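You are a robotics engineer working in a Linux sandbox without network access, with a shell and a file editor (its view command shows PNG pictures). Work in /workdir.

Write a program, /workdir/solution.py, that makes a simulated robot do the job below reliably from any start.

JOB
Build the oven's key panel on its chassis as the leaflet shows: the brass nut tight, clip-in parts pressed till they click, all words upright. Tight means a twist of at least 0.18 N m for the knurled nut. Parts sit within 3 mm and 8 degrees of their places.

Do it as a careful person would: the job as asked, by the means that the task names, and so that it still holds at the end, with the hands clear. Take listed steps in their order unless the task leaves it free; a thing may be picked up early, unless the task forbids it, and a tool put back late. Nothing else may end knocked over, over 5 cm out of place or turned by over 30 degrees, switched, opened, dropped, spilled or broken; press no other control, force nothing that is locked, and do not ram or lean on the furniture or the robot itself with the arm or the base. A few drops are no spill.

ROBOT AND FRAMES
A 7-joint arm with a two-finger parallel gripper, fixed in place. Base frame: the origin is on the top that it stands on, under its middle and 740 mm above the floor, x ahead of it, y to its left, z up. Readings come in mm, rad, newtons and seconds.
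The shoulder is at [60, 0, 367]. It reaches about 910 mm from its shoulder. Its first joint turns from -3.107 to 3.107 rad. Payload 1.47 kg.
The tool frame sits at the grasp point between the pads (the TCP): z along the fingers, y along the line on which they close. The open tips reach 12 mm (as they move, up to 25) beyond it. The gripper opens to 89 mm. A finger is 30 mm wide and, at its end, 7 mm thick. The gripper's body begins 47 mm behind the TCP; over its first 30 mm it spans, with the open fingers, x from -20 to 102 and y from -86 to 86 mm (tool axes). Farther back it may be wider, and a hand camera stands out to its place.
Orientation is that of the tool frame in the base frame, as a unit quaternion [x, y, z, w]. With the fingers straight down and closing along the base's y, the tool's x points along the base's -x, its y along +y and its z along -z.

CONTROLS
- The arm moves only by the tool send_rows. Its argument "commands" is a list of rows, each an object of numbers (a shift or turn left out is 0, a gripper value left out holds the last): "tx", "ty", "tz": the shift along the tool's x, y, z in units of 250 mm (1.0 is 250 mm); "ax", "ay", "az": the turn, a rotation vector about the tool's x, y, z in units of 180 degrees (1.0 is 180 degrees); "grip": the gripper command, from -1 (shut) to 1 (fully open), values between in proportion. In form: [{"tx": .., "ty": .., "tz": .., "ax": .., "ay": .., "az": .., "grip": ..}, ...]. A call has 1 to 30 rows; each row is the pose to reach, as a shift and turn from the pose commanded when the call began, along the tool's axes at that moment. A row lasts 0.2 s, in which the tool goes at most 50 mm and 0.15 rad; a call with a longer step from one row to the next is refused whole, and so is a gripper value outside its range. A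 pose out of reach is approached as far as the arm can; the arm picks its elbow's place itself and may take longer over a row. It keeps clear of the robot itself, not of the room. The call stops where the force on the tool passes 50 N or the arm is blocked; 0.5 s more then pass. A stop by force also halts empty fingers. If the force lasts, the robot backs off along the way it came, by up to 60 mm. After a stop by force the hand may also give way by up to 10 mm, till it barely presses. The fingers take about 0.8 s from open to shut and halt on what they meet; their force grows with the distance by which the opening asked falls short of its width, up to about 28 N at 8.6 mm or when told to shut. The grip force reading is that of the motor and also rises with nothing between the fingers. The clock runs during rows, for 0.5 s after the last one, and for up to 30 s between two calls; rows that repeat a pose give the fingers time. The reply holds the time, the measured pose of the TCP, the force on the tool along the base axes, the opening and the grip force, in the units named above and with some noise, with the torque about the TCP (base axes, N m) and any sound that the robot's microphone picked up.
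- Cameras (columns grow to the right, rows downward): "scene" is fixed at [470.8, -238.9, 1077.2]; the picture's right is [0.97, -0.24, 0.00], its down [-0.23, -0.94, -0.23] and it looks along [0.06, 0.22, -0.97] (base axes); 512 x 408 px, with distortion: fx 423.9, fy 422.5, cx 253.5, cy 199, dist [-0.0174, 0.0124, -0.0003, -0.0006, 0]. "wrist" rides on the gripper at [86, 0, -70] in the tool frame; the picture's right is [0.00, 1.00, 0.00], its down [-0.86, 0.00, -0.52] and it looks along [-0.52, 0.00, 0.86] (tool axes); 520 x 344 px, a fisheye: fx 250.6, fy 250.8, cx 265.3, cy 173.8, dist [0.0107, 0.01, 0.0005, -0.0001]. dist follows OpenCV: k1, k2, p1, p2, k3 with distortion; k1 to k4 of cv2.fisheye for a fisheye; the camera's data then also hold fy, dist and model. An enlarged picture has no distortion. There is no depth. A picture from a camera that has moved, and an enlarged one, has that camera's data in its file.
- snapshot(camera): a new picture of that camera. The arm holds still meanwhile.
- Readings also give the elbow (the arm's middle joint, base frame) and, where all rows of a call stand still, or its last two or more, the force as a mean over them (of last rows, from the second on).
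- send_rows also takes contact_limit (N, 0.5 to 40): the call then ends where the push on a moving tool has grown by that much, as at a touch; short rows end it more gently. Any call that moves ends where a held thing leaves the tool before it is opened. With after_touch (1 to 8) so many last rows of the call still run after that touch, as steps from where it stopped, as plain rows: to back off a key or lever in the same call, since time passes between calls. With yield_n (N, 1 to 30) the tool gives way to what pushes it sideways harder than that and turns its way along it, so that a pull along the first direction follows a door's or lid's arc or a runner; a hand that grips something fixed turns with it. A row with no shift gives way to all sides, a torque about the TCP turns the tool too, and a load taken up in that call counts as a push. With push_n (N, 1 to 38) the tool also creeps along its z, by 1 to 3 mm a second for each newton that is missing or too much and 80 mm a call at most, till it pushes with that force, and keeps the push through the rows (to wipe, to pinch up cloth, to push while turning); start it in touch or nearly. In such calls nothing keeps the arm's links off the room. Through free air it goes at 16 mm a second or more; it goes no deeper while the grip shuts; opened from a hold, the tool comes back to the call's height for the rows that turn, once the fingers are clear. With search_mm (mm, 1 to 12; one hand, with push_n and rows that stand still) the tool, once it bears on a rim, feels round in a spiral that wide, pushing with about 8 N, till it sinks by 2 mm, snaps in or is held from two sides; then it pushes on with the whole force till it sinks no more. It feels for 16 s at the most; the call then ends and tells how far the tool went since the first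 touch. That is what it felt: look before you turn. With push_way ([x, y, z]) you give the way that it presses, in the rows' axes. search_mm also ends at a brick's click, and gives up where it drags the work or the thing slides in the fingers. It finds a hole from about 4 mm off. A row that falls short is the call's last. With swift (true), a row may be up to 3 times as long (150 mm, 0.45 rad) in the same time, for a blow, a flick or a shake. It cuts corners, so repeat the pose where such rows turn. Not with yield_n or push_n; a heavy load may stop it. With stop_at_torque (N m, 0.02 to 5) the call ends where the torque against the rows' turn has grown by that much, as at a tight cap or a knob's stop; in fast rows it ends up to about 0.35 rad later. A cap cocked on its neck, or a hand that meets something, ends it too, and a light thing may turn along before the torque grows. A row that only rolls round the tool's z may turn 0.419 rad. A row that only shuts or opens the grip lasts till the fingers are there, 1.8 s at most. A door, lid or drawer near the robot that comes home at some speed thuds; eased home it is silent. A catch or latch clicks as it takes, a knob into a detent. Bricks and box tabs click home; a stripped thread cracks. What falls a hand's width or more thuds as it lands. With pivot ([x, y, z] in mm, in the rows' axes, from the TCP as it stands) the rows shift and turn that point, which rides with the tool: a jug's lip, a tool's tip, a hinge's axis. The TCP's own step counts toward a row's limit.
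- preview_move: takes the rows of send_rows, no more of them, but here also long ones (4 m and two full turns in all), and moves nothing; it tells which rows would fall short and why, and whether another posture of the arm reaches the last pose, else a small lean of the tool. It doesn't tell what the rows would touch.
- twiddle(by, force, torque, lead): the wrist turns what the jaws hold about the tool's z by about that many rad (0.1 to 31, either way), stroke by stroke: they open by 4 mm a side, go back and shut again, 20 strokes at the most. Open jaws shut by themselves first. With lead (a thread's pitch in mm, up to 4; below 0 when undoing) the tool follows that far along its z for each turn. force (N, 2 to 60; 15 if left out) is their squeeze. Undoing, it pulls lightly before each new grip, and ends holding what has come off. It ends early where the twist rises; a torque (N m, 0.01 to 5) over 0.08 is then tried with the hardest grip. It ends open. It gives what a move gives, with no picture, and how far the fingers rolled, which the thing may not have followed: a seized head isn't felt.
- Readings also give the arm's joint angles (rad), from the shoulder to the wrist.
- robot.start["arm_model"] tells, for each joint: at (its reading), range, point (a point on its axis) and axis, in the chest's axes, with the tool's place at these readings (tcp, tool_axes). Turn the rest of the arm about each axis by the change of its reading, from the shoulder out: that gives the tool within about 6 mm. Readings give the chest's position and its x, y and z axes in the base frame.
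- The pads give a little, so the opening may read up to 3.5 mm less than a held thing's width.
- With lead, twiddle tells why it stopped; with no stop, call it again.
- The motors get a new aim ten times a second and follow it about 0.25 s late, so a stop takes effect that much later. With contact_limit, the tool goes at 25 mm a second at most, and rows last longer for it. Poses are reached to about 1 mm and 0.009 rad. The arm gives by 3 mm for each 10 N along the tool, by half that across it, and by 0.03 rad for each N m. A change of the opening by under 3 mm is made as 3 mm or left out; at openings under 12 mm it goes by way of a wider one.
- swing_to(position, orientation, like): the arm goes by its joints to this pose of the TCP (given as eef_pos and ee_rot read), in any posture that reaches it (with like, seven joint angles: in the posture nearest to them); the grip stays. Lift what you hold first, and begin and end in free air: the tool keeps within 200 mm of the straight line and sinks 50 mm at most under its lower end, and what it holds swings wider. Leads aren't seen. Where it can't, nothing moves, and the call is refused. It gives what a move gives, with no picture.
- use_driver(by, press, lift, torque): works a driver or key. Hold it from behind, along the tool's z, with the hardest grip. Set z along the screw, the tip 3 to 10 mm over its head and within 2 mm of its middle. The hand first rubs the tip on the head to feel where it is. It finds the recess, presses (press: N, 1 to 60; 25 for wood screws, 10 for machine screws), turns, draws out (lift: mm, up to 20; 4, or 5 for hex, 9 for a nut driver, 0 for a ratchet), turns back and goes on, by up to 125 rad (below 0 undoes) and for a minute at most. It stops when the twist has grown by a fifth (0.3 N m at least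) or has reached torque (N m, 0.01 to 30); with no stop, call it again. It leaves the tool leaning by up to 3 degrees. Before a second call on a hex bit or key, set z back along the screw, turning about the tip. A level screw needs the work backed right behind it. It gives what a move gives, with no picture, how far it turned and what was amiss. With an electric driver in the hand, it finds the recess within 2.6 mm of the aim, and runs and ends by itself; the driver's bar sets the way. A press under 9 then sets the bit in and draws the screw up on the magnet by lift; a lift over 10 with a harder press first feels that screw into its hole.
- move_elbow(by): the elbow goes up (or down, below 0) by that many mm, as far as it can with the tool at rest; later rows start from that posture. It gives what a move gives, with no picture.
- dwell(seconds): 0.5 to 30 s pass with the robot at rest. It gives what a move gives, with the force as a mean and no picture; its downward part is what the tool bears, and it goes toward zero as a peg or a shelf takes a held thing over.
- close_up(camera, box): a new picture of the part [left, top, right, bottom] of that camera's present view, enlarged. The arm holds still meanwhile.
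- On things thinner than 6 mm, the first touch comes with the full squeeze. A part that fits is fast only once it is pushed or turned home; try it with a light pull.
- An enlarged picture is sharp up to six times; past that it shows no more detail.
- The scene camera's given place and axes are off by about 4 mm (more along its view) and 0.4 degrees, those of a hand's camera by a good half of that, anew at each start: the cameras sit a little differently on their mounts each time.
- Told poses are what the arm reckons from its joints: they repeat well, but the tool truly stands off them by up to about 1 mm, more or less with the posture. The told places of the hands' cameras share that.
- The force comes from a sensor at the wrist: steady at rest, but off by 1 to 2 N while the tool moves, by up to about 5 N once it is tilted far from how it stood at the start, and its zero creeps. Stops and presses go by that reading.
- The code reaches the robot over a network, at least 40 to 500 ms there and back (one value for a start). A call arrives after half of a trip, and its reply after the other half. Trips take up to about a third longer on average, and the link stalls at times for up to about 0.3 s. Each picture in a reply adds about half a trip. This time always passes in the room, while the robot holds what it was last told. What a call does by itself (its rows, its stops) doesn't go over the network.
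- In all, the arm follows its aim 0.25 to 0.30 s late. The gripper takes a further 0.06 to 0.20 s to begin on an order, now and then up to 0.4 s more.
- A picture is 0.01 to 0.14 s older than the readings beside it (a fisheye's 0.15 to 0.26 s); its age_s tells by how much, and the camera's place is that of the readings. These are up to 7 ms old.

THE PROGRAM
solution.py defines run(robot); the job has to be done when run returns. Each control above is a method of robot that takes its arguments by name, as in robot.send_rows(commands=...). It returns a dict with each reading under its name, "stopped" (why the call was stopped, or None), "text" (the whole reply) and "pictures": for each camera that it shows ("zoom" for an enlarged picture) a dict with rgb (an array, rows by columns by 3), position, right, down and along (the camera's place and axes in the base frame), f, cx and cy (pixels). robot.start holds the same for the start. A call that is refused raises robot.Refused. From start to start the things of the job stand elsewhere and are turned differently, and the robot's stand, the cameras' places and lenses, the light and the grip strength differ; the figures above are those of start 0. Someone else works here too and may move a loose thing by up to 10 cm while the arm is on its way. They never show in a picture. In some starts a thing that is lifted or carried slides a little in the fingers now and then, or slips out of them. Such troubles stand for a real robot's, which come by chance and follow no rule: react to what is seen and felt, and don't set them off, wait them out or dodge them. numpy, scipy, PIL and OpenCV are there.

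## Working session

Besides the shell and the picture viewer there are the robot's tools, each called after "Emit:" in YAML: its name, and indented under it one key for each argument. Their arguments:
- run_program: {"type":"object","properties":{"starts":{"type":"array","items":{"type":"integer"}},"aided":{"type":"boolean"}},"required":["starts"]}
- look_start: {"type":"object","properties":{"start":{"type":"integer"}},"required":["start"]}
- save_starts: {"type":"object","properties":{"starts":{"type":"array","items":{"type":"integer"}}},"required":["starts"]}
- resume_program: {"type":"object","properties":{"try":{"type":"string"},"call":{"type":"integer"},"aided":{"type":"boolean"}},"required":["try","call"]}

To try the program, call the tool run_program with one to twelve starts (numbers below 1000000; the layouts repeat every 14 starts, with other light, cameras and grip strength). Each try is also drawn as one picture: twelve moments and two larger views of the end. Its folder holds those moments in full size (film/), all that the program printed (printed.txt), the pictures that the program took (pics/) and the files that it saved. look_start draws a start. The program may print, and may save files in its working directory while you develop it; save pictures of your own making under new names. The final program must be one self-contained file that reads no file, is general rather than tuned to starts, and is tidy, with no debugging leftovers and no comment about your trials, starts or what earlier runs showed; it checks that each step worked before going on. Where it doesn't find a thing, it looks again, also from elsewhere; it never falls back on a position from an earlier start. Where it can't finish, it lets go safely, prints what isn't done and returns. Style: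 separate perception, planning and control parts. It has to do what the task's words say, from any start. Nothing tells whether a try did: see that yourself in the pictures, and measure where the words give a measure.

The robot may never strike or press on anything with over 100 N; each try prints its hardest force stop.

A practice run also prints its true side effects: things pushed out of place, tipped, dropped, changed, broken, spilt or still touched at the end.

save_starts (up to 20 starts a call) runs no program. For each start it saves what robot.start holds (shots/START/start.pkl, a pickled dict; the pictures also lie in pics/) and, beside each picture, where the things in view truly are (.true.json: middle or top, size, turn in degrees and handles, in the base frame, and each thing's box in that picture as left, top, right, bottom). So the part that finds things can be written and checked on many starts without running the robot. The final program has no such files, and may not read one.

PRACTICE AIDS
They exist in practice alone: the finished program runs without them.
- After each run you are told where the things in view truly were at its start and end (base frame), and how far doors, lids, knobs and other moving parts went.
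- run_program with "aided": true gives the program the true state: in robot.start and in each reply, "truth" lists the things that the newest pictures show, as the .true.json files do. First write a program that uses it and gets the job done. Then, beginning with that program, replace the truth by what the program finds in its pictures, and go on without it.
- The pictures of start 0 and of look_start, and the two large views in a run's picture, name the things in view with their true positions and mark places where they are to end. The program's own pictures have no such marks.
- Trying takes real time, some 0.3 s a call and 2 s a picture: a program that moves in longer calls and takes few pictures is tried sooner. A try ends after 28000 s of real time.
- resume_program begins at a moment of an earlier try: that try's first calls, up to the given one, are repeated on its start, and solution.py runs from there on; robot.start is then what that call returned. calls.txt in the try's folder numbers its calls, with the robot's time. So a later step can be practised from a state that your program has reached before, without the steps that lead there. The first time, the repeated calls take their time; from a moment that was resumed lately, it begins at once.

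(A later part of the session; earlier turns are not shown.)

```bash
cd /workdir && cat src/36* src/38* src/39* src/50*
```

```text
def track(shape, view, guess, reach, turns, slack, covers, axes=((1, 0, 0), (0, 1, 0))):
    """Fit a shape that lies within reach of a guess, in the plane of two axes and with one of a few turns."""
    scale = view.pixels_per_mm(guess[:3, 3])
    step = max(reach / 9, 1.5 / scale)
    guesses = [guess @ pose(turn=turn) for turn in turns]
    rounds = ((max(4, 1.2 * step * scale), 3), (4, 2), (3, 1.5))
    fits = [refine(shape, [view], start, slack, covers, rounds)
            for start in search(shape, view, guesses, grid(reach, step, axes), round(0.7 * step * scale), covers, 2)]
    return max(fits, key=lambda fit: fit.score)


def sight_standing(kin, view, guess, table, covers):
    """A closer sight of what stands upright at the guessed pose, which is one of a few parts of the same build."""
    body = kin[0].body
    turns = [(0, 0, 0)] if body.round else [(0, 0, turn) for turn in np.radians(np.arange(-9, 10, 3))]
    fit = track(body.shape, view, guess, 10, turns, (2, 2, 0.2, 0.002, 0.002, 0.05), covers)
    fit.pose = flat_pose(*fit.pose[:2, 3], guess[2, 3], yaw_of(fit.pose))
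    return max((judge(part, view, fit, table) for part in kin), key=lambda sighting: sighting.quality)


def has_slid(body, place, before, after):
    """Whether a held body has moved in the fingers between two views of the hand camera; its place is that in the first."""
    hand = before.hand[0]
    eye, middle, across = before.pose[:3, 3], apply(place, (0, 0, body.size[2] / 2)), hand[1][:3, 1]
    plane, along = pose(middle), unit(middle - eye)
    plane[:3, :3] = np.c_[across, np.cross(along, across), along]
    xs, ys = (np.arange(-half, half, 0.2) for half in (body.size[1] / 2 + 1, (body.size[0] + body.size[2]) / 2 + 8))
    beyond = 2 * apply(plane, [(x, y, 0) for y in ys for x in xs]) - eye
    covered = lambda shape, T, margin: shape.hides(apply(inverse(T), beyond), apply(inverse(T), eye), margin)
    rows, columns = np.nonzero((covered(body.solid, place, 0.5) & ~covered(*hand, 0.8)).reshape(len(ys), len(xs)))
    steps = []
    for view in (before, after):
        flat = view.flat(view.pose @ inverse(before.pose) @ plane, xs, ys, view.shade)[0]
        slope = np.linalg.norm(ndimage.gaussian_filter(flat, (1.2, 2.5, 0), order=(1, 0, 0)), axis=2)
        steps.append(slope / (slope + 0.08))
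    shifts = np.arange(-40, 41)
    likeness = np.array([np.corrcoef(steps[0][rows, columns], steps[1][np.clip(rows + by, 0, len(ys) - 1), columns])[0, 1]
                         for by in shifts])
    return likeness[np.abs(shifts) <= 2].max() < max(likeness.max() - 0.08, 0.12)


def outlooks(body):
    """Directions, in a body's frame, from which it looks different."""
    for polar in np.radians(np.arange(7.5, 180, 15)):
        count = 1 if body.round else int(np.ceil(12 * np.sin(polar)))
        for azimuth in np.arange(count) * np.pi / count:
            yield heading(azimuth) * np.sin(polar) + UP * np.cos(polar)


def glimpses(part, view, point, reach, table, spots=8, each=6):
    """Poses in which a part that lies any way round near a point may show in one view; their depth is left open."""
    body, eye = part.body, view.pose[:3, 3]
    distance, step, bins = np.linalg.norm(point - eye), max(body.size) / 24, 12
    plane = shifted(turn_between(UP, unit(eye - point)), point)
    line = np.arange(-int(reach / step) - 22, int(reach / step) + 23) * step
    scale = step * view.pixels_per_mm(point)
    flat, shown = view.flat(plane, line, line, cv2.GaussianBlur(view.rgb, (0, 0), 0.4 * scale))
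    grain = grain_of(np.sqrt(flat + 12.0), 0.8) * shown[..., None]
    agreement = [np.maximum(grain @ np.float32([np.cos(twice), np.sin(twice)]), 0) for twice in np.arange(bins) * 2 * np.pi / bins]
    size = (len(line) - 44) // 3 * 3
    colour = cv2.GaussianBlur(np.clip(colour_misses(part, flat, table, 10), 0.2, 0.7), (0, 0), 0.2 * body.size[1] / step)
    turns, maps = [], []
    for outlook in outlooks(body):
        edges = body.shape.seen_from(body.centre + distance * outlook)
        edges = edges.pick(np.unique(np.linspace(0, len(edges.points) - 1, 48).astype(int)))
        for spin in np.radians(np.arange(0, 360, 10)):
            turn = pose(turn=(0, 0, spin)) @ turn_between(outlook, UP)
            points, spans = apply(turn, edges.points - body.centre), apply(turn, edges.span)
            cells = np.round(points[:, :2] * distance / (distance - points[:, 2:]) / step).astype(int) + 22
            normals = np.round(np.arctan2(spans[:, 0], -spans[:, 1]) / np.pi * bins).astype(int) % bins
            score = sum(weight * agreement[normal][row:row + size, column:column + size]
                        for (column, row), normal, weight in zip(cells, normals, np.float32(edges.weight / edges.weight.sum())))
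            turns.append(turn)
            maps.append(cv2.dilate(score, np.ones((3, 3)))[1::3, 1::3].copy())
    maps = np.array(maps)
    best = maps.max(0) - 0.6 * colour[23:22 + size:3, 23:22 + size:3]
    rotations = Rotation.from_matrix(np.array(turns)[:, :3, :3]).as_quat()
    for _ in range(spots):
        row, column = np.unravel_index(np.argmax(best), best.shape)
        best[max(row - 2, 0):row + 3, max(column - 2, 0):column + 3] = -np.inf
        centre = apply(plane, (line[23 + 3 * column], line[23 + 3 * row], 0))
        facing = shifted(turn_between(plane[:3, 2], unit(eye - centre)) @ pose(turn=turn_of(plane)), centre)
        scores = maps[:, row, column].copy()
        for _ in range(each):
            index = np.argmax(scores)
            scores[np.abs(rotations @ rotations[index]) > np.cos(0.2)] = 0
            yield facing @ turns[index] @ pose(-body.centre)


def at_depth(body, place, views, eye):
    """Slide a pose along the ray from an eye to where all the views bear it out best; also says how well."""
    centre = apply(place, body.centre)
    ray = (centre - eye) / (centre - eye)[2]
    shifts = (np.arange(3, 70, 0.05 * max(body.size)) - centre[2])[:, None] * ray
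    scores = sum(agreements(body.shape, view, place, shifts, max(round(0.05 * max(body.size) * view.pixels_per_mm(centre)), 1))
                 for view in views)
    return scores.max() / len(views), shifted(place, shifts[np.argmax(scores)])


def weigh(part, views, fit, scene, covers):
    """A sighting from a fit to several views: edges, colour and print count for it, a clash with other things against it."""
    body, place = part.body, fit.pose
    inner = apply(place, np.r_[body.outline(-1.0, body.deck - 1), body.outline(-0.25 * body.size[1], body.size[2] / 3)])
    clash = np.mean(clearance(scene.things(part), inner[:, None], 0.0, floor=False) < -0.8) + np.mean(inner[:, 2] < -0.8)
    quality = fit.score * min(1.0, fit.seen / 0.7) - np.median([surface_miss(part, view, place, scene.table) for view in views])
    quality += 0.03 * place[2, 2] - 1.5 * clash
    if part.mark is None:
        return Sighting(part, place, quality, True)
    top, matches = apply(place, [2 * body.centre]), []
    for view in views:
        eye = view.pose[:3, 3]
        hidden = any(shape.hides(apply(inverse(T), top), apply(inverse(T), eye), 0.5)[0] for shape, T in covers)
        if unit(eye - top[0]) @ place[:3, 2] > 0.3 and not hidden:
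            upright, turned = mark_match(part, view, place)
            matches.append(upright - max(turned - upright, 0) if part.worded else upright)
    best = max(matches, default=0.45)
    return Sighting(part, place, quality + 0.5 * (min(best, 0.8) - 0.5), best > 0.58)


def find_fallen(part, views, point, reach, scene):
    """The likeliest pose of a part that lies any way round near a point."""
    body, things = part.body, scene.things(part)
    slack = (3, 3, 3, 0.15, 0.15, 0.002 if body.round else 0.15)
    rough = [at_depth(body, place, views, view.pose[:3, 3]) for view in views for place in glimpses(part, view, point, reach, scene.table)]
    rough = [(weigh(part, views, Fit(place, score, 1.0), scene, ()).quality, place) for score, place in rough]
    wide = max(5, round(0.1 * max(body.size) * views[0].pixels_per_mm(point)))

    def settle(place, rounds):
        near = [(shape, T) for shape, T in things if shape.gap(apply(inverse(T) @ place, [body.centre]))[0] < 70]
        return weigh(part, views, refine(body.shape, views, place, slack, near, rounds), scene, near)

    quality = lambda sighting: sighting.quality
    found = [settle(place, ((wide, wide / 2), (4, 2), (3, 1.5))) for _, place in sorted(rough, key=lambda pair: -pair[0])[:24]]
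    quarters = (0, 2) if body.round else (0, 1, 2, 3)
    for sighting in sorted(found, key=quality)[-2:]:
        for quarter, half in itertools.product(quarters, (0, 1) if part.worded else (0,)):
            found.append(settle(sighting.pose @ body.rolled((quarter * np.pi / 2, 0, 0)) @ body.rolled((0, 0, half * np.pi)),
                                ((6, 3), (4, 2), (3, 1.5))))
    return max(found, key=quality)


@dataclass
class Scene:
    """What is known of the bench."""
    chassis: np.ndarray
    table: np.ndarray                              # its colour
    edge: float                                    # its front edge, as a y of the chassis' frame
    fixtures: list                                 # (shape, pose) of what is never moved
    loose: dict = field(default_factory=dict)      # poses of the parts on the table
    fitted: list = field(default_factory=list)     # the parts on the chassis

    def things(self, but=None):
        parts = {**self.loose, **{part: self.seat(part) for part in self.fitted}}
        return ([(CHASSIS, self.chassis)] + self.fixtures
                + [(part.body.solid, place) for part, place in parts.items() if part is not but])

    def from_edge(self, points):
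        """How far points lie inside the table's front edge."""
        return apply(inverse(self.chassis), points)[..., 1] - self.edge

    def assembly(self):
        """The chassis and the parts on it as one shape."""
        shape = Shape().add(CHASSIS, (0, 0, 0))
        for part in self.fitted:
            shape.add(part.body.shape, part.seat)
        return shape

    def seat(self, part):
        return self.chassis @ flat_pose(*part.seat, part.turn)


# =============================================================================
# Planning: what the arm reaches, what the hand would meet, and how to take a part
# =============================================================================

class Kinematics:
    """The arm's joints, from the model that the robot gives at the start."""

    # Joint angles to start from, and the joint that keeps its angle. The first posture has the elbow up. Two turn
    # the wrist outward, which lets the hand come close to the robot's stand, and two swing the elbow aside.
    POSTURES = [((0, 0.4, 0, 2.0, 0, 0.8, 0), 2), ((0, 0.4, 0, 2.9, 2.5, 0.1, 0), 4), ((0, 0.4, 0, 2.9, -2.5, 0.1, 0), 4),
                ((0, 0.4, 0.7, 2.0, 0, 0.8, 0), 2), ((0, 0.4, -0.7, 2.0, 0, 0.8, 0), 2)]

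    def __init__(self, start):
        model = start["arm_model"]
        chest = pose(start["chest position"])
        chest[:3, :3] = np.transpose(start["chest axes"])
        self.zero, self.limits = np.array(model["at"]), np.array(model["range"])
        self.points, self.axes = apply(chest, model["point"]), unit(model["axis"]) @ chest[:3, :3].T
        self.tool = pose(apply(chest, model["tcp"]))
        self.tool[:3, :3] = chest[:3, :3] @ Rotation.from_matrix(np.transpose(model["tool_axes"])).as_matrix()

    def forward(self, joints):
        """Tool poses, joint points and joint axes for rows of joint angles."""
        T = np.tile(np.eye(4), (len(joints), 1, 1))
        points, axes = [], []
        for point, axis, angle in zip(self.points, self.axes, (joints - self.zero).T):
            points.append(T[:, :3, :3] @ point + T[:, :3, 3])
            axes.append(T[:, :3, :3] @ axis)
            step = np.tile(np.eye(4), (len(joints), 1, 1))
            step[:, :3, :3] = Rotation.from_rotvec(angle[:, None] * axis).as_matrix()
            step[:, :3, 3] = point - step[:, :3, :3] @ point
            T = T @ step
        return T @ self.tool, np.stack(points, 1), np.stack(axes, 1)

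    def solve(self, goals, posture=0):
        """Joint angles for tool poses in one of the postures, and whether each is reached with something to spare."""
        goals = np.reshape(goals, (-1, 4, 4))
        wrist = goals[:, :3, 3] - 200 * goals[:, :3, 2] - self.points[0]
        seed, kept = self.POSTURES[posture]
        joints = np.tile(np.array(seed, float), (len(goals), 1))
        azimuth = np.arctan2(wrist[:, 1], wrist[:, 0])
        joints[:, 0] = azimuth - 0.7 * joints[:, 2]
        joints[:, 6] = wrap(azimuth - joints[:, 4] - np.arctan2(goals[:, 1, 1], goals[:, 0, 1]) + np.pi / 2)
        joints, within = self.follow(goals, joints, kept)
        return joints, within & (np.abs(joints[:, 1] - seed[1]) < (0.6 if kept == 4 else 1.6))

    def follow(self, goals, joints, kept=None):
        """Like solve, but from given joint angles."""
        joints, free = joints.copy(), np.arange(7) != kept
        for _ in range(30):
            tools, points, axes = self.forward(joints)
            turn = Rotation.from_matrix(goals[:, :3, :3] @ tools[:, :3, :3].transpose(0, 2, 1)).as_rotvec()
            miss = np.c_[goals[:, :3, 3] - tools[:, :3, 3], 300 * turn]
            if np.abs(miss).max() < 0.05:
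                break
            slopes = np.concatenate([np.cross(axes, tools[:, None, :3, 3] - points), 300 * axes], 2)[:, free]
            step = np.linalg.solve(slopes @ slopes.transpose(0, 2, 1) + 100 * np.eye(free.sum()), slopes @ miss[..., None])[..., 0]
            joints[:, free] += step / np.maximum(np.abs(step).max(1, keepdims=True) / 0.5, 1)
        joints[:, 6] = wrap(joints[:, 6])
        shoulder, elbow, wrist = points[:, 1], points[:, 3], points[:, 5]
        length = lambda v: np.linalg.norm(v, axis=1)
        spare = length(elbow - shoulder) + length(wrist - elbow) - length(wrist - shoulder)
        within = ((joints > self.limits[:, 0] + 0.08) & (joints < self.limits[:, 1] - 0.08)).all(1)
        return joints, within & (length(miss) < 1.0) & (spare > 8)
```

```bash
cd /workdir && cat src/52* src/70*
```

```text
STANDOFF = 75.0    # how far back along the fingers a reach begins and ends


def clearance(things, points, pads, reach=12.0, floor=True):
    """For each row of points, how far it keeps from the things, less each point's pad; reach at the most."""
    pads = np.broadcast_to(pads, points.shape[:-1])
    gaps = np.minimum(points[..., 2] - pads + 3.0 if floor else pads + reach, reach)
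    grow, low, high = reach + pads.max(), points.min((0, 1)), points.max((0, 1))
    for shape, place in things:
        corners = apply(place, box_corners(*shape.bounds))
        first, last = corners.min(0) - grow, corners.max(0) + grow
        if (first < high).all() and (last > low).all():
            near = points[..., 2] < last[2]
            near[near] = ((points[near] > first) & (points[near] < last)).all(-1)
            if near.any():
                gaps[near] = np.minimum(gaps[near], shape.gap(apply(inverse(place), points[near])) - pads[near])
    return gaps.min(-1)


@lru_cache(maxsize=None)
def hand_points(opening, step):
    """Points over the hand, each with the room that it needs."""
    fingers, palm = finger_shape(opening).skin(step), palm_shape(opening).skin(20.0)
    return np.r_[fingers, palm], np.r_[np.zeros(len(fingers)), np.full(len(palm), 4.0)]


def carried(tools, points):
    return points @ tools[:, :3, :3].transpose(0, 2, 1) + tools[:, None, :3, 3]


def backed(tool, by):
    return tool @ pose((0, 0, -by))


@dataclass
class Grasp:
    place: np.ndarray            # the part's pose
    hold: np.ndarray             # the tool's pose in the part's frame
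    widths: tuple                # the least and the most that the shut jaws may read
    opening: float
    direct: bool                 # the part can be fitted as it is held
    cost: float
    joints: np.ndarray = None    # of the arm at the standoff

    @property
    def tool(self):
        return self.place @ self.hold


def hold_on(body, across, pitch, offset, tips):
    """A hold across the body's width (0) or length (1), or None where the pads would get too little of it."""
    width, length = body.size[1 - across], body.size[across]
    turn = tool_pose((0, 0, 0), across * np.pi / 2, pitch)
    tip = tip_reach(width)
    height = tips - apply(turn, [(-15, 0, tip), (15, 0, tip)])[:, 2].min()
    pad = apply(turn, list(itertools.product(np.arange(-14, 15.0), [0], tip - np.arange(2.5, 25)))) + height * UP
    pad = pad[pad[:, 2] < body.deck][:, [across, 2]]
    if len(pad) == 0:
        return None
    middle = pad[:, 0].mean() - offset
    bite = pad[np.abs(pad[:, 0] - middle) < (1.5 if body.round else length / 2 - 2)]
    if len(bite) < (8 if body.round else 24) or np.ptp(bite[:, 1]) < 2.0:
        return None
    return shifted(turn, height * UP - middle * heading(across * np.pi / 2))


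def settled(hold):
    """A hold as it is once the pads have turned the part square to them and centred it."""
    hold = flat_pose(0, 0, 0, -wrap(np.arctan2(hold[1, 1], hold[0, 1]), np.pi / 2)) @ hold
    return hold @ pose((0, inverse(hold)[1, 3] + 4 * hold[2, 1], 0))


@lru_cache(maxsize=None)
def holds_for(body):
    """The ways to hold a body: (hold, least and most width between the pads, whether it suits the fitting, cost)."""
    holds = []
    heights = sorted({body.tips, 2.0, max(body.deck - 5.5, 2.0)})
    for across, pitch, offset, tips in itertools.product(
            (0,) if body.round else (0, 1), (0, 15, 25, 35, 45, 55, -12, -20), (0, -4, 4, -8, 8, -12, 12, -16, 16), heights):
        width, hold = body.size[1 - across], hold_on(body, across, np.radians(pitch), offset, tips)
        if hold is None or width > FULL_OPENING - 4:
            continue
        suits = across == 0 and pitch == 0 and abs(offset) <= 4 and tips >= body.tips
        cost = 0.3 * abs(offset) + abs(pitch) / 12 + 0.5 * across + (0.4 * (tips - body.tips) if suits else 0.15 * tips)
        holds.append((hold, (width, width), suits, cost))
        if offset == 0 and tips == 2.0 and width > 20:
            holds += [(*askew, False, cost + extra) for *askew, extra in askew_holds(body, hold, width)]
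    return holds


def askew_holds(body, hold, width):
    """For tight corners: the hand leans towards one finger, or is turned against the part's sides."""
    tip = tip_reach(width)
    for lean, twist in itertools.product(np.radians((0, 7, -7)), np.radians((0,) if body.round else (0, 15, -15, 30, -30))):
        span = (width + 30 * abs(np.sin(twist))) / np.cos(twist) + 12 * abs(lean)
        if (lean or twist) and span < FULL_OPENING - 4 and (span * abs(np.sin(twist)) + 30 < max(body.size[:2]) or not twist):
            leaning = shifted(hold @ pose((0, 0, tip), (lean, 0, 0)) @ pose((0, 0, -tip)), abs(lean) * (span / 2 + 10) * UP)
            yield flat_pose(0, 0, 0, twist) @ leaning, (width, span), 40 * abs(lean) + 12 * abs(twist)


class Planner:
    REGRASP_COST = 10.0

    def __init__(self, kinematics, scene):
        self.kinematics, self.scene = kinematics, scene

    def hand_room(self, tool, opening, things, backs=(0, 12, 28, 50, STANDOFF)):
        """The least clearance of the hand on its way along the fingers to a pose."""
        points, pads = hand_points(round(opening), 3.5)
        return clearance(things, carried(np.array([backed(tool, by) for by in backs]), points), pads).min()

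    def arm_room(self, joints, opening, things, load=()):
        """The clearance of the hand, its load and the forearm for rows of joint angles."""
        tools, centres, _ = self.kinematics.forward(joints)
        points, pads = hand_points(round(opening), 8.0)
        points, pads = np.r_[points, np.reshape(load, (-1, 3))], np.r_[pads, np.zeros(len(load))]
        ends = [centres[:, 3], centres[:, 5], tools[:, :3, 3] - 150 * tools[:, :3, 2]]
        links = np.stack([a + (b - a) * share for a, b in zip(ends, ends[1:]) for share in (0.25, 0.5, 0.75, 1)], 1)
        return np.minimum(clearance(things, carried(tools, points), pads), clearance(things, links, np.full(8, 55.0)))

    def reachable(self, tools):
        """Joint angles at the standoffs of tool poses, and whether the arm gets from there to each pose."""
        ends = np.array([(backed(tool, STANDOFF), tool) for tool in tools])
        found, reached = np.zeros((len(ends), 7)), np.zeros(len(ends), bool)
        for posture, (_, kept) in enumerate(self.kinematics.POSTURES):
            left = ~reached & (np.linalg.norm(ends[:, 1, :2, 3], axis=1) < (330 if kept == 4 else 760 if posture else np.inf))
            if left.any():
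                joints, within = self.kinematics.solve(ends[left], posture)
                found[left] = joints[::2]
                reached[left] = within[::2] & within[1::2] & (np.abs(joints[::2] - joints[1::2]).max(1) < 1.0)
        return found, reached

    def suits_seat(self, part, hold, width):
        """Whether a part held so can be put home and let go."""
        tool = self.scene.seat(part) @ hold
        return self.hand_room(tool, width + RELEASE, self.scene.things(part), (0,)) > 0.6

    def grasps(self, part, place):
        """Every grasp of a part that stands at a pose, before the room and the arm's reach are considered."""
        turns = np.arange(0, 2 * np.pi, np.pi / 12) - yaw_of(place) if part.body.round else (0, np.pi)
        for hold, widths, suits, cost in holds_for(part.body):
            suits = suits and self.suits_seat(part, hold, widths[0])
            for turn, (gap, gap_cost) in itertools.product(turns, ((5, 0), (3, 0.7), (1.8, 2))):
                turned = flat_pose(0, 0, 0, turn)
                direct = suits and not (part.worded and turn)
                frames = (place, turned @ hold) if part.worded else (place @ turned, hold)
                yield Grasp(*frames, widths, min(widths[1] + 2 * gap, FULL_OPENING), direct,
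                            cost + gap_cost + self.REGRASP_COST * (not direct))

    def grasp(self, part, joints_now, barred=()):
        """The best grasp of a loose part, leaving out those like the barred tool poses."""
        things, best = self.scene.things(part), None
        grasps = sorted(self.grasps(part, self.scene.loose[part]), key=lambda grasp: grasp.cost)
        for first in range(0, len(grasps), 150):
            batch = grasps[first:first + 150]
            if best and batch[0].cost > best.cost:
                break
            for grasp, joints, within in zip(batch, *self.reachable([grasp.tool for grasp in batch])):
                grasp.joints = joints
                grasp.cost += 0.5 * np.abs(joints - joints_now).max()
                grasp.cost += sum(6.0 * (np.linalg.norm(turn_of(inverse(tool) @ grasp.tool)) < 0.2) for tool in barred)
                if not within or (best and grasp.cost >= best.cost) or self.hand_room(grasp.tool, grasp.opening, things, (0,)) < 0.8:
                    continue
                room = min(self.hand_room(grasp.tool, grasp.opening, things), self.arm_room(joints[None], grasp.opening, things)[0])
                grasp.cost += max(4.0 - room, 0) ** 2
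                if room > 0.8 and (not best or grasp.cost < best.cost):
                    best = grasp
        return best

    def rest_place(self, part, grasp, taken=()):
        """A free spot where a held part can be set down and then taken the way it is fitted."""
        things = self.scene.things(part) + [(Shape().post(45, 0, 21), place) for place in taken]
        spots = apply(self.scene.chassis, list(itertools.product(np.arange(-260, 261, 15.0), np.arange(-125, 141, 15.0), [0])))
        spots[:, 2] = 0
        radius = np.hypot(*part.body.size[:2]) / 2
        room = clearance(things, spots[:, None] + 6 * UP + 100 * UP * [[0], [1]], np.zeros(2), 200.0, floor=False) - radius
        costs = np.linalg.norm(spots - grasp.place[:3, 3], axis=1) / 300 + np.abs(spots[:, 0] - 480) / 200 - np.minimum(room, 40) / 12
        standard = hold_on(part.body, 0, 0.0, 0.0, part.body.tips)
        turns = yaw_of(self.scene.chassis) + np.radians([0, 30, -30, 60, -60, 90, -90, 120, -120, 180])
        for index in [index for index in np.argsort(costs) if room[index] > 10][:60]:
            places = [flat_pose(*spots[index], turn) for turn in turns]
            within = self.reachable([place @ hold for place in places for hold in (grasp.hold, standard)])[1].reshape(-1, 2)
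            for place, (puts, takes) in zip(places, within):
                if (puts and (takes or not part.worded) and self.hand_room(place @ grasp.hold, grasp.widths[1] + 10, things) > 4
                        and self.hand_room(place @ standard, part.body.size[1] + 10, things) > 4):
                    return place
        return None

    def raised(self, joints):
        """Joint angles for a few places above the tool, drawn more and more towards the middle of the arm's reach."""
        tool = self.kinematics.forward(joints[None])[0][0]
        out = np.r_[tool[:2, 3] - self.kinematics.points[0, :2], 0]
        goals = [shifted(tool, up * UP + unit(out) * np.clip(470 - np.linalg.norm(out), -by, by))
                 for up, by in ((60, 0), (90, 50), (130, 110), (220, 200))]
        found, within = self.kinematics.follow(np.array(goals), np.tile(joints, (len(goals), 1)))
        return [[]] + [[angles] for angles in found[within]]

    def route(self, start, goal, opening, things, load=()):
        """Rows of joint angles that lead from the start to the goal, clear of the things."""
        middle = list(self.kinematics.solve(tool_pose(apply(self.scene.chassis, (0, -60, 280)), 0.0))[0])
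        ways = [first + between + last for between in ([], middle) for first in self.raised(start) for last in self.raised(goal)]
        best = (-6.0, None)
        for way in sorted(ways, key=len):
            ends = np.array([start, *way, goal])
            path = np.concatenate([np.linspace(a, b, int(np.abs(b - a).max() / 0.06) + 2) for a, b in zip(ends, ends[1:])])
            room = self.arm_room(path, opening, things, load)
            spare = room.min() - min(room[0], room[-1], 10.0)
            if spare > best[0]:
                best = (spare, ends[1:])
            if spare > -1.0:
                break
        return best[1]


# =============================================================================
# Control: the arm
# =============================================================================

class Setback(Exception):
    """A step did not go as planned; it may be tried again."""


class Arm:
    """The robot's controls, with a record of the commanded pose that rows start from."""

    # How far the tool gives for each newton, along the axes outward from the robot, sideways and up.
    GIVE = np.array([[0.64, 0, 0.28], [0, 0.6, 0], [0.28, 0, 0.53]])

    def __init__(self, robot):
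        self.robot, self.reading = robot, robot.start
        self.kinematics = Kinematics(robot.start)
        self.aim = self.tool
        self.lens = View(robot.start["pictures"]["wrist"])
        self.mount = inverse(self.tool) @ self.lens.told
        self.correction = np.eye(4)
        self.tare = np.zeros(3)
        self.heard = []

    @property
    def tool(self):
        return pose(self.reading["eef_pos"], Rotation.from_quat(self.reading["ee_rot"]).as_rotvec())

    @property
    def opening(self):
        return self.reading["opening"]

    @property
    def joints(self):
        return np.array(self.reading["joint angles"])

    @property
    def force(self):
        return np.array(self.reading["wrist_force"]) - self.tare

    def call(self, control, **arguments):
        try:
            reply = getattr(self.robot, control)(**arguments)
        except self.robot.Refused as refusal:
            raise Setback(f"{control} was refused: {refusal}") from None
        if "eef_pos" in reply:
            self.reading = reply
        self.heard += re.findall(r"snap|click|pop|thud|crack", " ".join(re.findall(r"heard: (.*)", reply["text"])))
        return reply

    def rows(self, goals, step, hold):
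        """Rows that lead in straight lines from the commanded pose through the goals, and stay at the last."""
        poses, here = [], self.aim
        for goal in goals:
            change = inverse(here) @ goal
            shift, turn = change[:3, 3], turn_of(change)
            count = int(max(1, np.ceil(np.linalg.norm(shift) / step), np.ceil(np.linalg.norm(turn) / 0.14)))
            poses += [inverse(self.aim) @ here @ pose(shift * k / count, turn * k / count) for k in range(1, count + 1)]
            here = goal
        return [dict(zip(("tx", "ty", "tz", "ax", "ay", "az"), np.r_[T[:3, 3] / 250, turn_of(T) / np.pi].tolist()))
                for T in poses + poses[-1:] * hold]

    def move(self, *goals, opening=None, step=45.0, hold=0, **options):
        """Go through the goals, or stay, while the jaws go to an opening; returns whether the call ran to its end."""
        goals = goals or (self.aim,)
        rows = self.rows(goals, step, hold)
        while len(rows) > 30:
            step *= 1.3
            rows = self.rows(goals, step, hold)
        if opening is not None:
            rows = [dict(row, grip=float(np.clip(2 * opening / FULL_OPENING - 1, -1, 1))) for row in rows]
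        reply = self.call("send_rows", commands=rows, **options)
        arrived = not reply["stopped"] and "out of reach" not in reply["text"]
        self.aim = goals[-1] if arrived else self.tool
        return arrived

    def feel(self, goal):
        """Go slowly towards a pose; returns whether the tool touched something on the way."""
        self.tare = np.array(self.reading["wrist_force"])
        return not self.move(goal, step=2.0, contact_limit=4)

    def press(self, force):
        """Bear straight down on what the tool touches with about this force, and with none sideways."""
        x, y = self.tool[:2, 3] - self.kinematics.points[0, :2]
        axes = flat_pose(0, 0, 0, np.arctan2(y, x))[:3, :3]
        self.move(shifted(self.aim, axes @ self.GIVE @ axes.T @ (self.force - force * UP)), step=1.6, hold=1)

    def swing(self, joints):
        """Go by the joints, in a straight line; in shorter legs where the robot refuses the whole way."""
        for _ in range(10):
            start = self.joints
            for share in (1.0, 0.5, 0.25, 0.7, 0.35, 0.12):
                leg = start + share * (joints - start)
                goal = self.kinematics.forward(leg[None])[0][0]
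                try:
                    reply = self.call("swing_to", position=goal[:3, 3].tolist(), like=leg.tolist(),
                                      orientation=Rotation.from_matrix(goal[:3, :3]).as_quat().tolist())
                except Setback:
                    continue
                self.aim = self.tool if reply["stopped"] else goal
                if reply["stopped"]:
                    raise Setback(f"the arm was stopped on its way: {reply['stopped']}")
                if share == 1.0:
                    return
                break
            else:
                path = self.kinematics.forward(np.linspace(start, start + 0.25 * (joints - start), 5))[0]
                self.move(*path[1:], step=25)
        raise Setback("the arm found no way there")

    def camera_at(self, position, yaw, pitch):
        """The tool pose that puts the hand camera at a place; the angles are in degrees."""
        turn = tool_pose((0, 0, 0), np.radians(yaw), np.radians(pitch))
        return shifted(turn, np.array(position) - apply(turn, self.mount[:3, 3]))

    def rest(self):
        self.call("dwell", seconds=0.5)

    def look(self, points=None):
        """A picture from the hand camera: the whole view, or an enlargement that holds these points."""
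        if points is None:
            picture = self.call("snapshot", camera="wrist")["pictures"]["wrist"]
        else:
            pixels = self.lens.pixels(apply(inverse(self.tool @ self.mount @ self.correction), points))
            middle, half = (pixels.max(0) + pixels.min(0)) / 2, np.maximum(np.ptp(pixels, axis=0) / 2, 40)
            middle = np.clip(middle, 20, self.lens.size - 20)
            box = np.r_[np.maximum(middle - half, 0), np.minimum(middle + half, self.lens.size - 1)]
            picture = self.call("close_up", camera="wrist", box=[int(value) for value in np.round(box)])["pictures"]["zoom"]
        return View(picture, self.correction, [(finger_shape(self.opening), self.tool)])
```

```bash
cd /workdir && cat src/72* src/74*
```

```text
class Surveyor:
    """Moves the hand camera about and keeps the scene up to date."""

    def __init__(self, arm, parts):
        self.arm, self.parts = arm, parts
        self.scene = self.planner = None

    @property
    def wanted(self):
        return [part for part in self.parts if not self.scene or part not in self.scene.fitted]

    def travel(self, joints, held=None, hold=None):
        """Swing to joint angles by a way that is clear of all that is known."""
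        load = apply(inverse(hold), held.body.outline(0.0, 0.0, 8.0)) if held else ()
        way = self.planner.route(self.arm.joints, joints, self.arm.opening, self.scene.things(held), load)
        if way is None:
            raise Setback("no clear way was found")
        for stop in way:
            self.arm.swing(stop)

    def go(self, tool):
        """Take the empty hand to a pose and let it settle; returns whether it can get there."""
        joints, within = self.arm.kinematics.solve(tool)
        if not within[0] or (self.planner and self.planner.arm_room(joints, self.arm.opening, self.scene.things())[0] < 8):
            return False
        self.travel(joints[0]) if self.planner else self.arm.swing(joints[0])
        self.arm.rest()
        return True

    def find_bench(self):
        """Find the chassis and the two sheets from high above, and calibrate the hand camera on the chassis."""
        arm = self.arm
        arm.move(shifted(arm.aim, 80 * UP), opening=FULL_OPENING)
        for x, y in ((600, -20), (560, 180), (560, -220), (700, 0)):
            if self.go(arm.camera_at((x, y, 480), 0, 12)):
                overview = arm.look()
                chassis = find_chassis(CHASSIS, overview)
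                if chassis.score * chassis.seen > 0.35:
                    break
        else:
            raise Setback("the chassis was not found")
        self.go(arm.camera_at(apply(chassis.pose, (100, 60, 425)), np.degrees(yaw_of(chassis.pose)) + 90, 35))
        behind = arm.look()
        self.scene = Scene(chassis.pose, table_colour(overview, chassis.pose), table_edge(overview, chassis.pose),
                           self.fixtures(behind, chassis.pose))
        self.planner = Planner(arm.kinematics, self.scene)
        views = []
        for yaw, y in ((90, 50), (150, 0), (0, 90), (-90, -60), (0, -90)):
            if self.go(chassis.pose @ tool_pose((0, y, 90), np.radians(yaw))):
                views.append(arm.look(apply(chassis.pose, [(x, np.clip(y + by, -135, 135), 0) for x in (-50, 50) for by in (-70, 70)])))
        arm.correction, fit = calibrate(CHASSIS, views, chassis.pose)
        behind.pose = behind.told @ arm.correction
        self.scene.chassis, self.scene.fixtures = fit.pose, self.fixtures(behind, fit.pose)

    @staticmethod
    def fixtures(view, chassis):
        return [(ROBOT_STAND, np.eye(4))] + [(sheet[0], find_sheet(sheet, view, chassis, []).pose) for sheet in SHEETS]

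    def scan(self, region, parts):
        """Sightings of parts in an enlargement of a region (x0, y0, x1, y1) of the table."""
        x0, y0, x1, y1 = region
        view = self.arm.look(np.array([(x, y, 0) for x in (x0, x1) for y in (y0, y1)]))
        covers = [(CHASSIS, self.scene.chassis)] + self.scene.fixtures + self.arm.hand
        return find_parts(view, parts, self.scene, covers, (x0 - 40, y0 - 40, x1 + 40, y1 + 40))

    def survey(self):
        """Look the whole table over for the parts that are not fitted yet."""
        wanted, y, sightings = self.wanted, self.scene.chassis[1, 3], []
        self.arm.move(opening=FULL_OPENING)
        for camera_x, x0, x1, pitch in ((330, 60, 340, 0), (420, 270, 550, 15), (640, 480, 760, 15), (800, 690, 970, 20)):
            if self.go(self.arm.camera_at((camera_x, y, 450), 0, pitch)):
                sightings += self.scan((x0, y - 270, x1, y + 30), wanted) + self.scan((x0, y - 10, x1, y + 290), wanted)
        self.scene.loose = {part: sighting.pose for part, sighting in assign(sightings, wanted).items()}

    def look_for(self, part):
        """Find a part again that is not where it was: first round that spot, then all over the table."""
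        last = self.scene.loose.pop(part, None)
        if last is not None:
            x, y = last[:2, 3]
            self.arm.move(opening=FULL_OPENING)
            if self.go(self.arm.camera_at((np.clip(x + 60, 330, 800), y, 420), 0, 18 if x > 300 else 0)):
                wanted = [part, *self.scene.loose]
                found = assign(self.scan((x - 130, y - 130, x + 130, y + 130), wanted), wanted)
                if part in found and found[part].quality > 0.4:
                    self.scene.loose[part] = found[part].pose
                    return
        self.survey()
        if part not in self.scene.loose:
            raise Setback("it was not found")


class Fitter:
    """Takes the parts one by one and fits them."""

    NEAR = 27.0     # how far short of a grasp the hand stops for a look
    HOVER = 9.0     # how far above its guides a part is held for a look
    TRIES = 5
    # Where a part is tried, in mm from its place, while it stands on the rim of its guides.
    SIDESTEPS = ((0, 0), (1.3, 0), (-1.3, 0), (0, 1.1), (0, -1.1), (2.6, 0), (-2.6, 0))

    def __init__(self, arm, surveyor):
        self.arm, self.surveyor, self.scene, self.planner = arm, surveyor, surveyor.scene, surveyor.planner
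        self.grasp = None        # of the part in the hand
        self.as_taken = None     # a view of that part, its place and the hand as the jaws shut

    def fit(self, part):
        """Bring a part home, starting over after a setback."""
        for _ in range(self.TRIES):
            try:
                self.take(part)
                if not self.grasp.direct:
                    self.set_down(part)
                    self.take(part)
                if not self.grasp.direct:
                    raise Setback("it is not held the way it is fitted")
                self.insert(part, self.line_up(part))
                return
            except Setback as setback:
                print(f"{part.name}: {setback}")
                self.recover(part)
        raise Setback("it could not be fitted")

    def recover(self, part):
        """Draw the hand back and free it."""
        arm = self.arm
        arm.move(shifted(arm.aim, max(130 - arm.tool[2, 3], 5) * UP), step=15)
        if self.holds():
            self.set_down(part)
        elif self.grasp:
            self.scene.loose[part], self.grasp = flat_pose(*arm.tool[:2, 3]), None
            self.surveyor.look_for(part)

    def holds(self):
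        return self.grasp is not None and self.grasp.widths[0] - 4 < self.arm.opening < self.grasp.widths[1] + 1.5

    def carry(self, part, tool):
        """Take the held part to the standoff of a tool pose."""
        if self.holds():
            self.surveyor.travel(self.planner.reachable([tool])[0][0], part, self.grasp.hold)
        if not self.holds():
            raise Setback("it slipped out of the fingers")

    def sight(self, part):
        """A close look at a loose part; where it turns out to be another of its build, the two trade places."""
        scene, guess = self.scene, self.scene.loose[part]
        view = self.arm.look(apply(guess, part.body.corners(14)))
        kin = [part] + [other for other in self.surveyor.wanted if other.body is part.body and other is not part]
        sighting = sight_standing(kin, view, guess, scene.table, scene.things(part) + self.arm.hand)
        if sighting.quality < 0.3:
            return None
        if sighting.part is part:
            return sighting
        scene.loose[part] = scene.loose.get(sighting.part, guess)
        scene.loose[sighting.part] = sighting.pose
        return None

    def take(self, part):
        """Pick a part up."""
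        arm, scene, barred = self.arm, self.scene, []
        for _ in range(8):
            if part not in scene.loose:
                self.surveyor.look_for(part)
            planned = self.planner.grasp(part, arm.joints, barred)
            if planned is None:
                raise Setback("no way to take it was found")
            if planned.opening < arm.opening - 3:
                arm.move(opening=planned.opening)
            self.surveyor.travel(planned.joints)
            arm.move(backed(planned.tool, self.NEAR), opening=planned.opening, hold=2)
            sighting, grasp = self.sight(part), None
            if sighting:
                scene.loose[part] = sighting.pose
                grasp = self.planner.grasp(part, arm.joints, barred)
            if grasp and np.linalg.norm(turn_of(inverse(planned.tool) @ grasp.tool)) < 0.3:
                if self.close_on(part, grasp):
                    return
                barred.append(grasp.tool)
                sighting = None
            arm.move(backed(planned.tool, self.NEAR), backed(planned.tool, STANDOFF), step=25)
            if not sighting:
                self.surveyor.look_for(part)
        raise Setback("it could not be taken")

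    def close_on(self, part, grasp):
        """Go the last stretch to a grasp, shut the jaws and lift; returns whether the part is in them."""
        arm = self.arm
        if not arm.move(backed(grasp.tool, self.NEAR - 2), grasp.tool, opening=grasp.opening, step=5, contact_limit=5):
            return False
        arm.move(opening=0)
        self.grasp = grasp
        if not self.holds():
            self.grasp = None
            arm.move(opening=grasp.opening)
            return False
        del self.scene.loose[part]
        grasp.hold = settled(inverse(grasp.place) @ arm.tool)
        if grasp.direct:
            place = arm.tool @ inverse(grasp.hold)
            self.as_taken = (place, arm.look(apply(place, part.body.corners(8))), arm.hand[0])
        arm.move(shifted(arm.aim, 15 * UP), shifted(backed(arm.aim, STANDOFF - 10), 15 * UP), step=25)
        return True

    def set_down(self, part):
        """Put the held part on a free spot of the table."""
        arm, grasp, taken = self.arm, self.grasp, []
        for _ in range(4):
            place = self.planner.rest_place(part, grasp, taken)
            if place is None:
                break
            tool = place @ grasp.hold
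            self.carry(part, tool)
            arm.move(shifted(tool, 28 * UP))
            arm.feel(shifted(tool, -8 * UP))
            if not self.holds():
                raise Setback("it slipped out of the fingers")
            if arm.tool[2, 3] - tool[2, 3] < 6.5:
                arm.move(opening=min(grasp.widths[1] + 9, FULL_OPENING))
                self.scene.loose[part], self.grasp = place, None
                arm.move(backed(arm.aim, STANDOFF))
                return
            taken.append(place)
            arm.move(backed(tool, STANDOFF))
        raise Setback("no free spot was found to set it down")

    def line_up(self, part):
        """Hold a part over its place, see that it sits in the fingers as it did, and return where its home is."""
        arm, scene, seat, hold = self.arm, self.scene, self.scene.seat(part), self.grasp.hold
        self.carry(part, seat @ hold)
        arm.move(shifted(seat, (part.body.entry + self.HOVER) * UP) @ hold, hold=1)
        if not self.holds():
            raise Setback("it slipped out of the fingers")
        held = arm.tool @ inverse(hold)
        view = arm.look(np.r_[apply(held, part.body.corners(8)), apply(seat, part.body.corners(22))])
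        place, before, hand = self.as_taken
        if has_slid(part.body, place, before, view, hand):
            raise Setback("it slid in the fingers")
        fit = refine(scene.assembly(), [view], scene.chassis, (0.7, 0.7, 0.1, 0.001, 0.001, 0.001), [(part.body.solid, held)] + arm.hand)
        return shifted(seat, np.clip(0.7 * (fit.pose @ inverse(scene.chassis) @ seat - seat)[:3, 3], -0.7, 0.7) * (1, 1, 0))

    def height(self, home):
        """How far the held part is above its home, if it has not slid."""
        return (self.arm.tool @ inverse(self.grasp.hold))[2, 3] - home[2, 3]

    def enter(self, part, home):
        """Lower the held part into its guides with a light push."""
        arm, body = self.arm, part.body
        for x, y in self.SIDESTEPS:
            tool = home @ flat_pose(x, y) @ self.grasp.hold
            arm.move(shifted(tool, (body.entry + 4) * UP), step=5)
            arm.feel(shifted(tool, -3 * UP))
            for _ in range(8):
                before = self.height(home)
                if not self.holds():
                    raise Setback("it slipped out of the fingers")
                arm.press(7)
                if self.height(home) < body.guided:
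                    return
                if before - self.height(home) < 0.5:
                    break
            arm.press(0)
        raise Setback("it did not go into its guides")

    def click(self, forces):
        """Press harder step by step; returns whether the clip was heard."""
        for force in forces:
            if "snap" not in self.arm.heard:
                self.arm.press(force)
        return "snap" in self.arm.heard

    def let_go(self, home):
        arm, width = self.arm, self.grasp.widths[0]
        arm.press(1)
        arm.move(opening=width + RELEASE)
        tool, self.grasp = home @ self.grasp.hold, None
        arm.move(shifted(arm.aim, 10 * UP), shifted(tool, 45 * UP), step=15, hold=1)

    def prod(self, part, home):
        """Press a part that stands in its guides with the shut finger tips; returns whether it is home."""
        arm, (height, turn) = self.arm, part.body.prod
        tool = self.scene.chassis @ flat_pose(*part.seat) @ tool_pose((0, 0, height + tip_reach(0)), turn)
        arm.move(shifted(tool, 45 * UP), shifted(tool, 16 * UP), opening=0, step=12)
        arm.feel(shifted(tool, -4 * UP))
        clicked = self.click((15, 27, 38, 38))
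        level = arm.tool[2, 3] - tool[2, 3]
        arm.press(1)
        arm.move(shifted(tool, 45 * UP), step=15)
        if clicked or abs(level + 1.5) < 1.2:
            return
        self.scene.loose[part] = shifted(home, (level + 1.5) * UP)
        raise Setback("it did not click")

    def screw(self, part, home):
        """Run the nut down its thread and tighten it."""
        arm, tool, start = self.arm, home @ self.grasp.hold, self.height(home)
        arm.press(2)
        turned, tight = 0.0, False
        for _ in range(6):
            reply = arm.call("twiddle", by=19.0, force=15, torque=NUT_TORQUE, lead=THREAD_PITCH)
            turned += reply["fingers rolled"]
            arm.aim, tight = arm.tool, "torque" in (reply["stopped"] or "")
            height = start - THREAD_PITCH * turned / (2 * np.pi)
            if tight:
                break
            arm.move(tool_pose(tool[:3, 3] + (max(height, 0) + 0.5) * UP, yaw_of(arm.tool)))
        if tight and height > 2.5:
            arm.call("twiddle", by=-min(turned + 7, 31), force=40, lead=-THREAD_PITCH)
            arm.aim = arm.tool
            raise Setback("it bound on the thread")
        self.grasp = None
        arm.move(shifted(arm.aim, 45 * UP), step=15, hold=1)
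        if not tight:
            raise Setback("it did not come tight")

    def insert(self, part, home):
        arm = self.arm
        arm.heard.clear()
        self.enter(part, home)
        if part.joint == "thread":
            self.screw(part, home)
        else:
            clicked = part.joint == "rest" or self.click((14, 19, 23, 23))
            self.let_go(home)
            if not clicked:
                self.prod(part, home)
        self.confirm(part)
        arm.move(shifted(arm.aim, 30 * UP))

    def confirm(self, part):
        """See that a part that was let go is on its place."""
        scene, seat = self.scene, self.scene.seat(part)
        view = self.arm.look(apply(seat, part.body.corners(16)))
        fit = refine(part.body.shape, [view], seat, (0.7, 0.7, 0.3, 0.005, 0.005, 0.01), scene.things(part) + self.arm.hand)
        scene.fitted.append(part)


def build(arm, surveyor, parts):
    fitter = Fitter(arm, surveyor)
    for part in parts:
        if part not in surveyor.scene.fitted:
            fitter.fit(part)


def run(robot):
    arm, parts = Arm(robot), leaflet_steps()
    surveyor = Surveyor(arm, parts)
    try:
        surveyor.find_bench()
        surveyor.survey()
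        build(arm, surveyor, parts)
    except Setback as setback:
        print(f"Stopped: {setback}")
    arm.move(shifted(arm.aim, max(200 - arm.tool[2, 3], 5) * UP))
    left = [part.name for part in surveyor.wanted]
    print("Not done: " + ", ".join(left) if left else "The key panel is built.")
```

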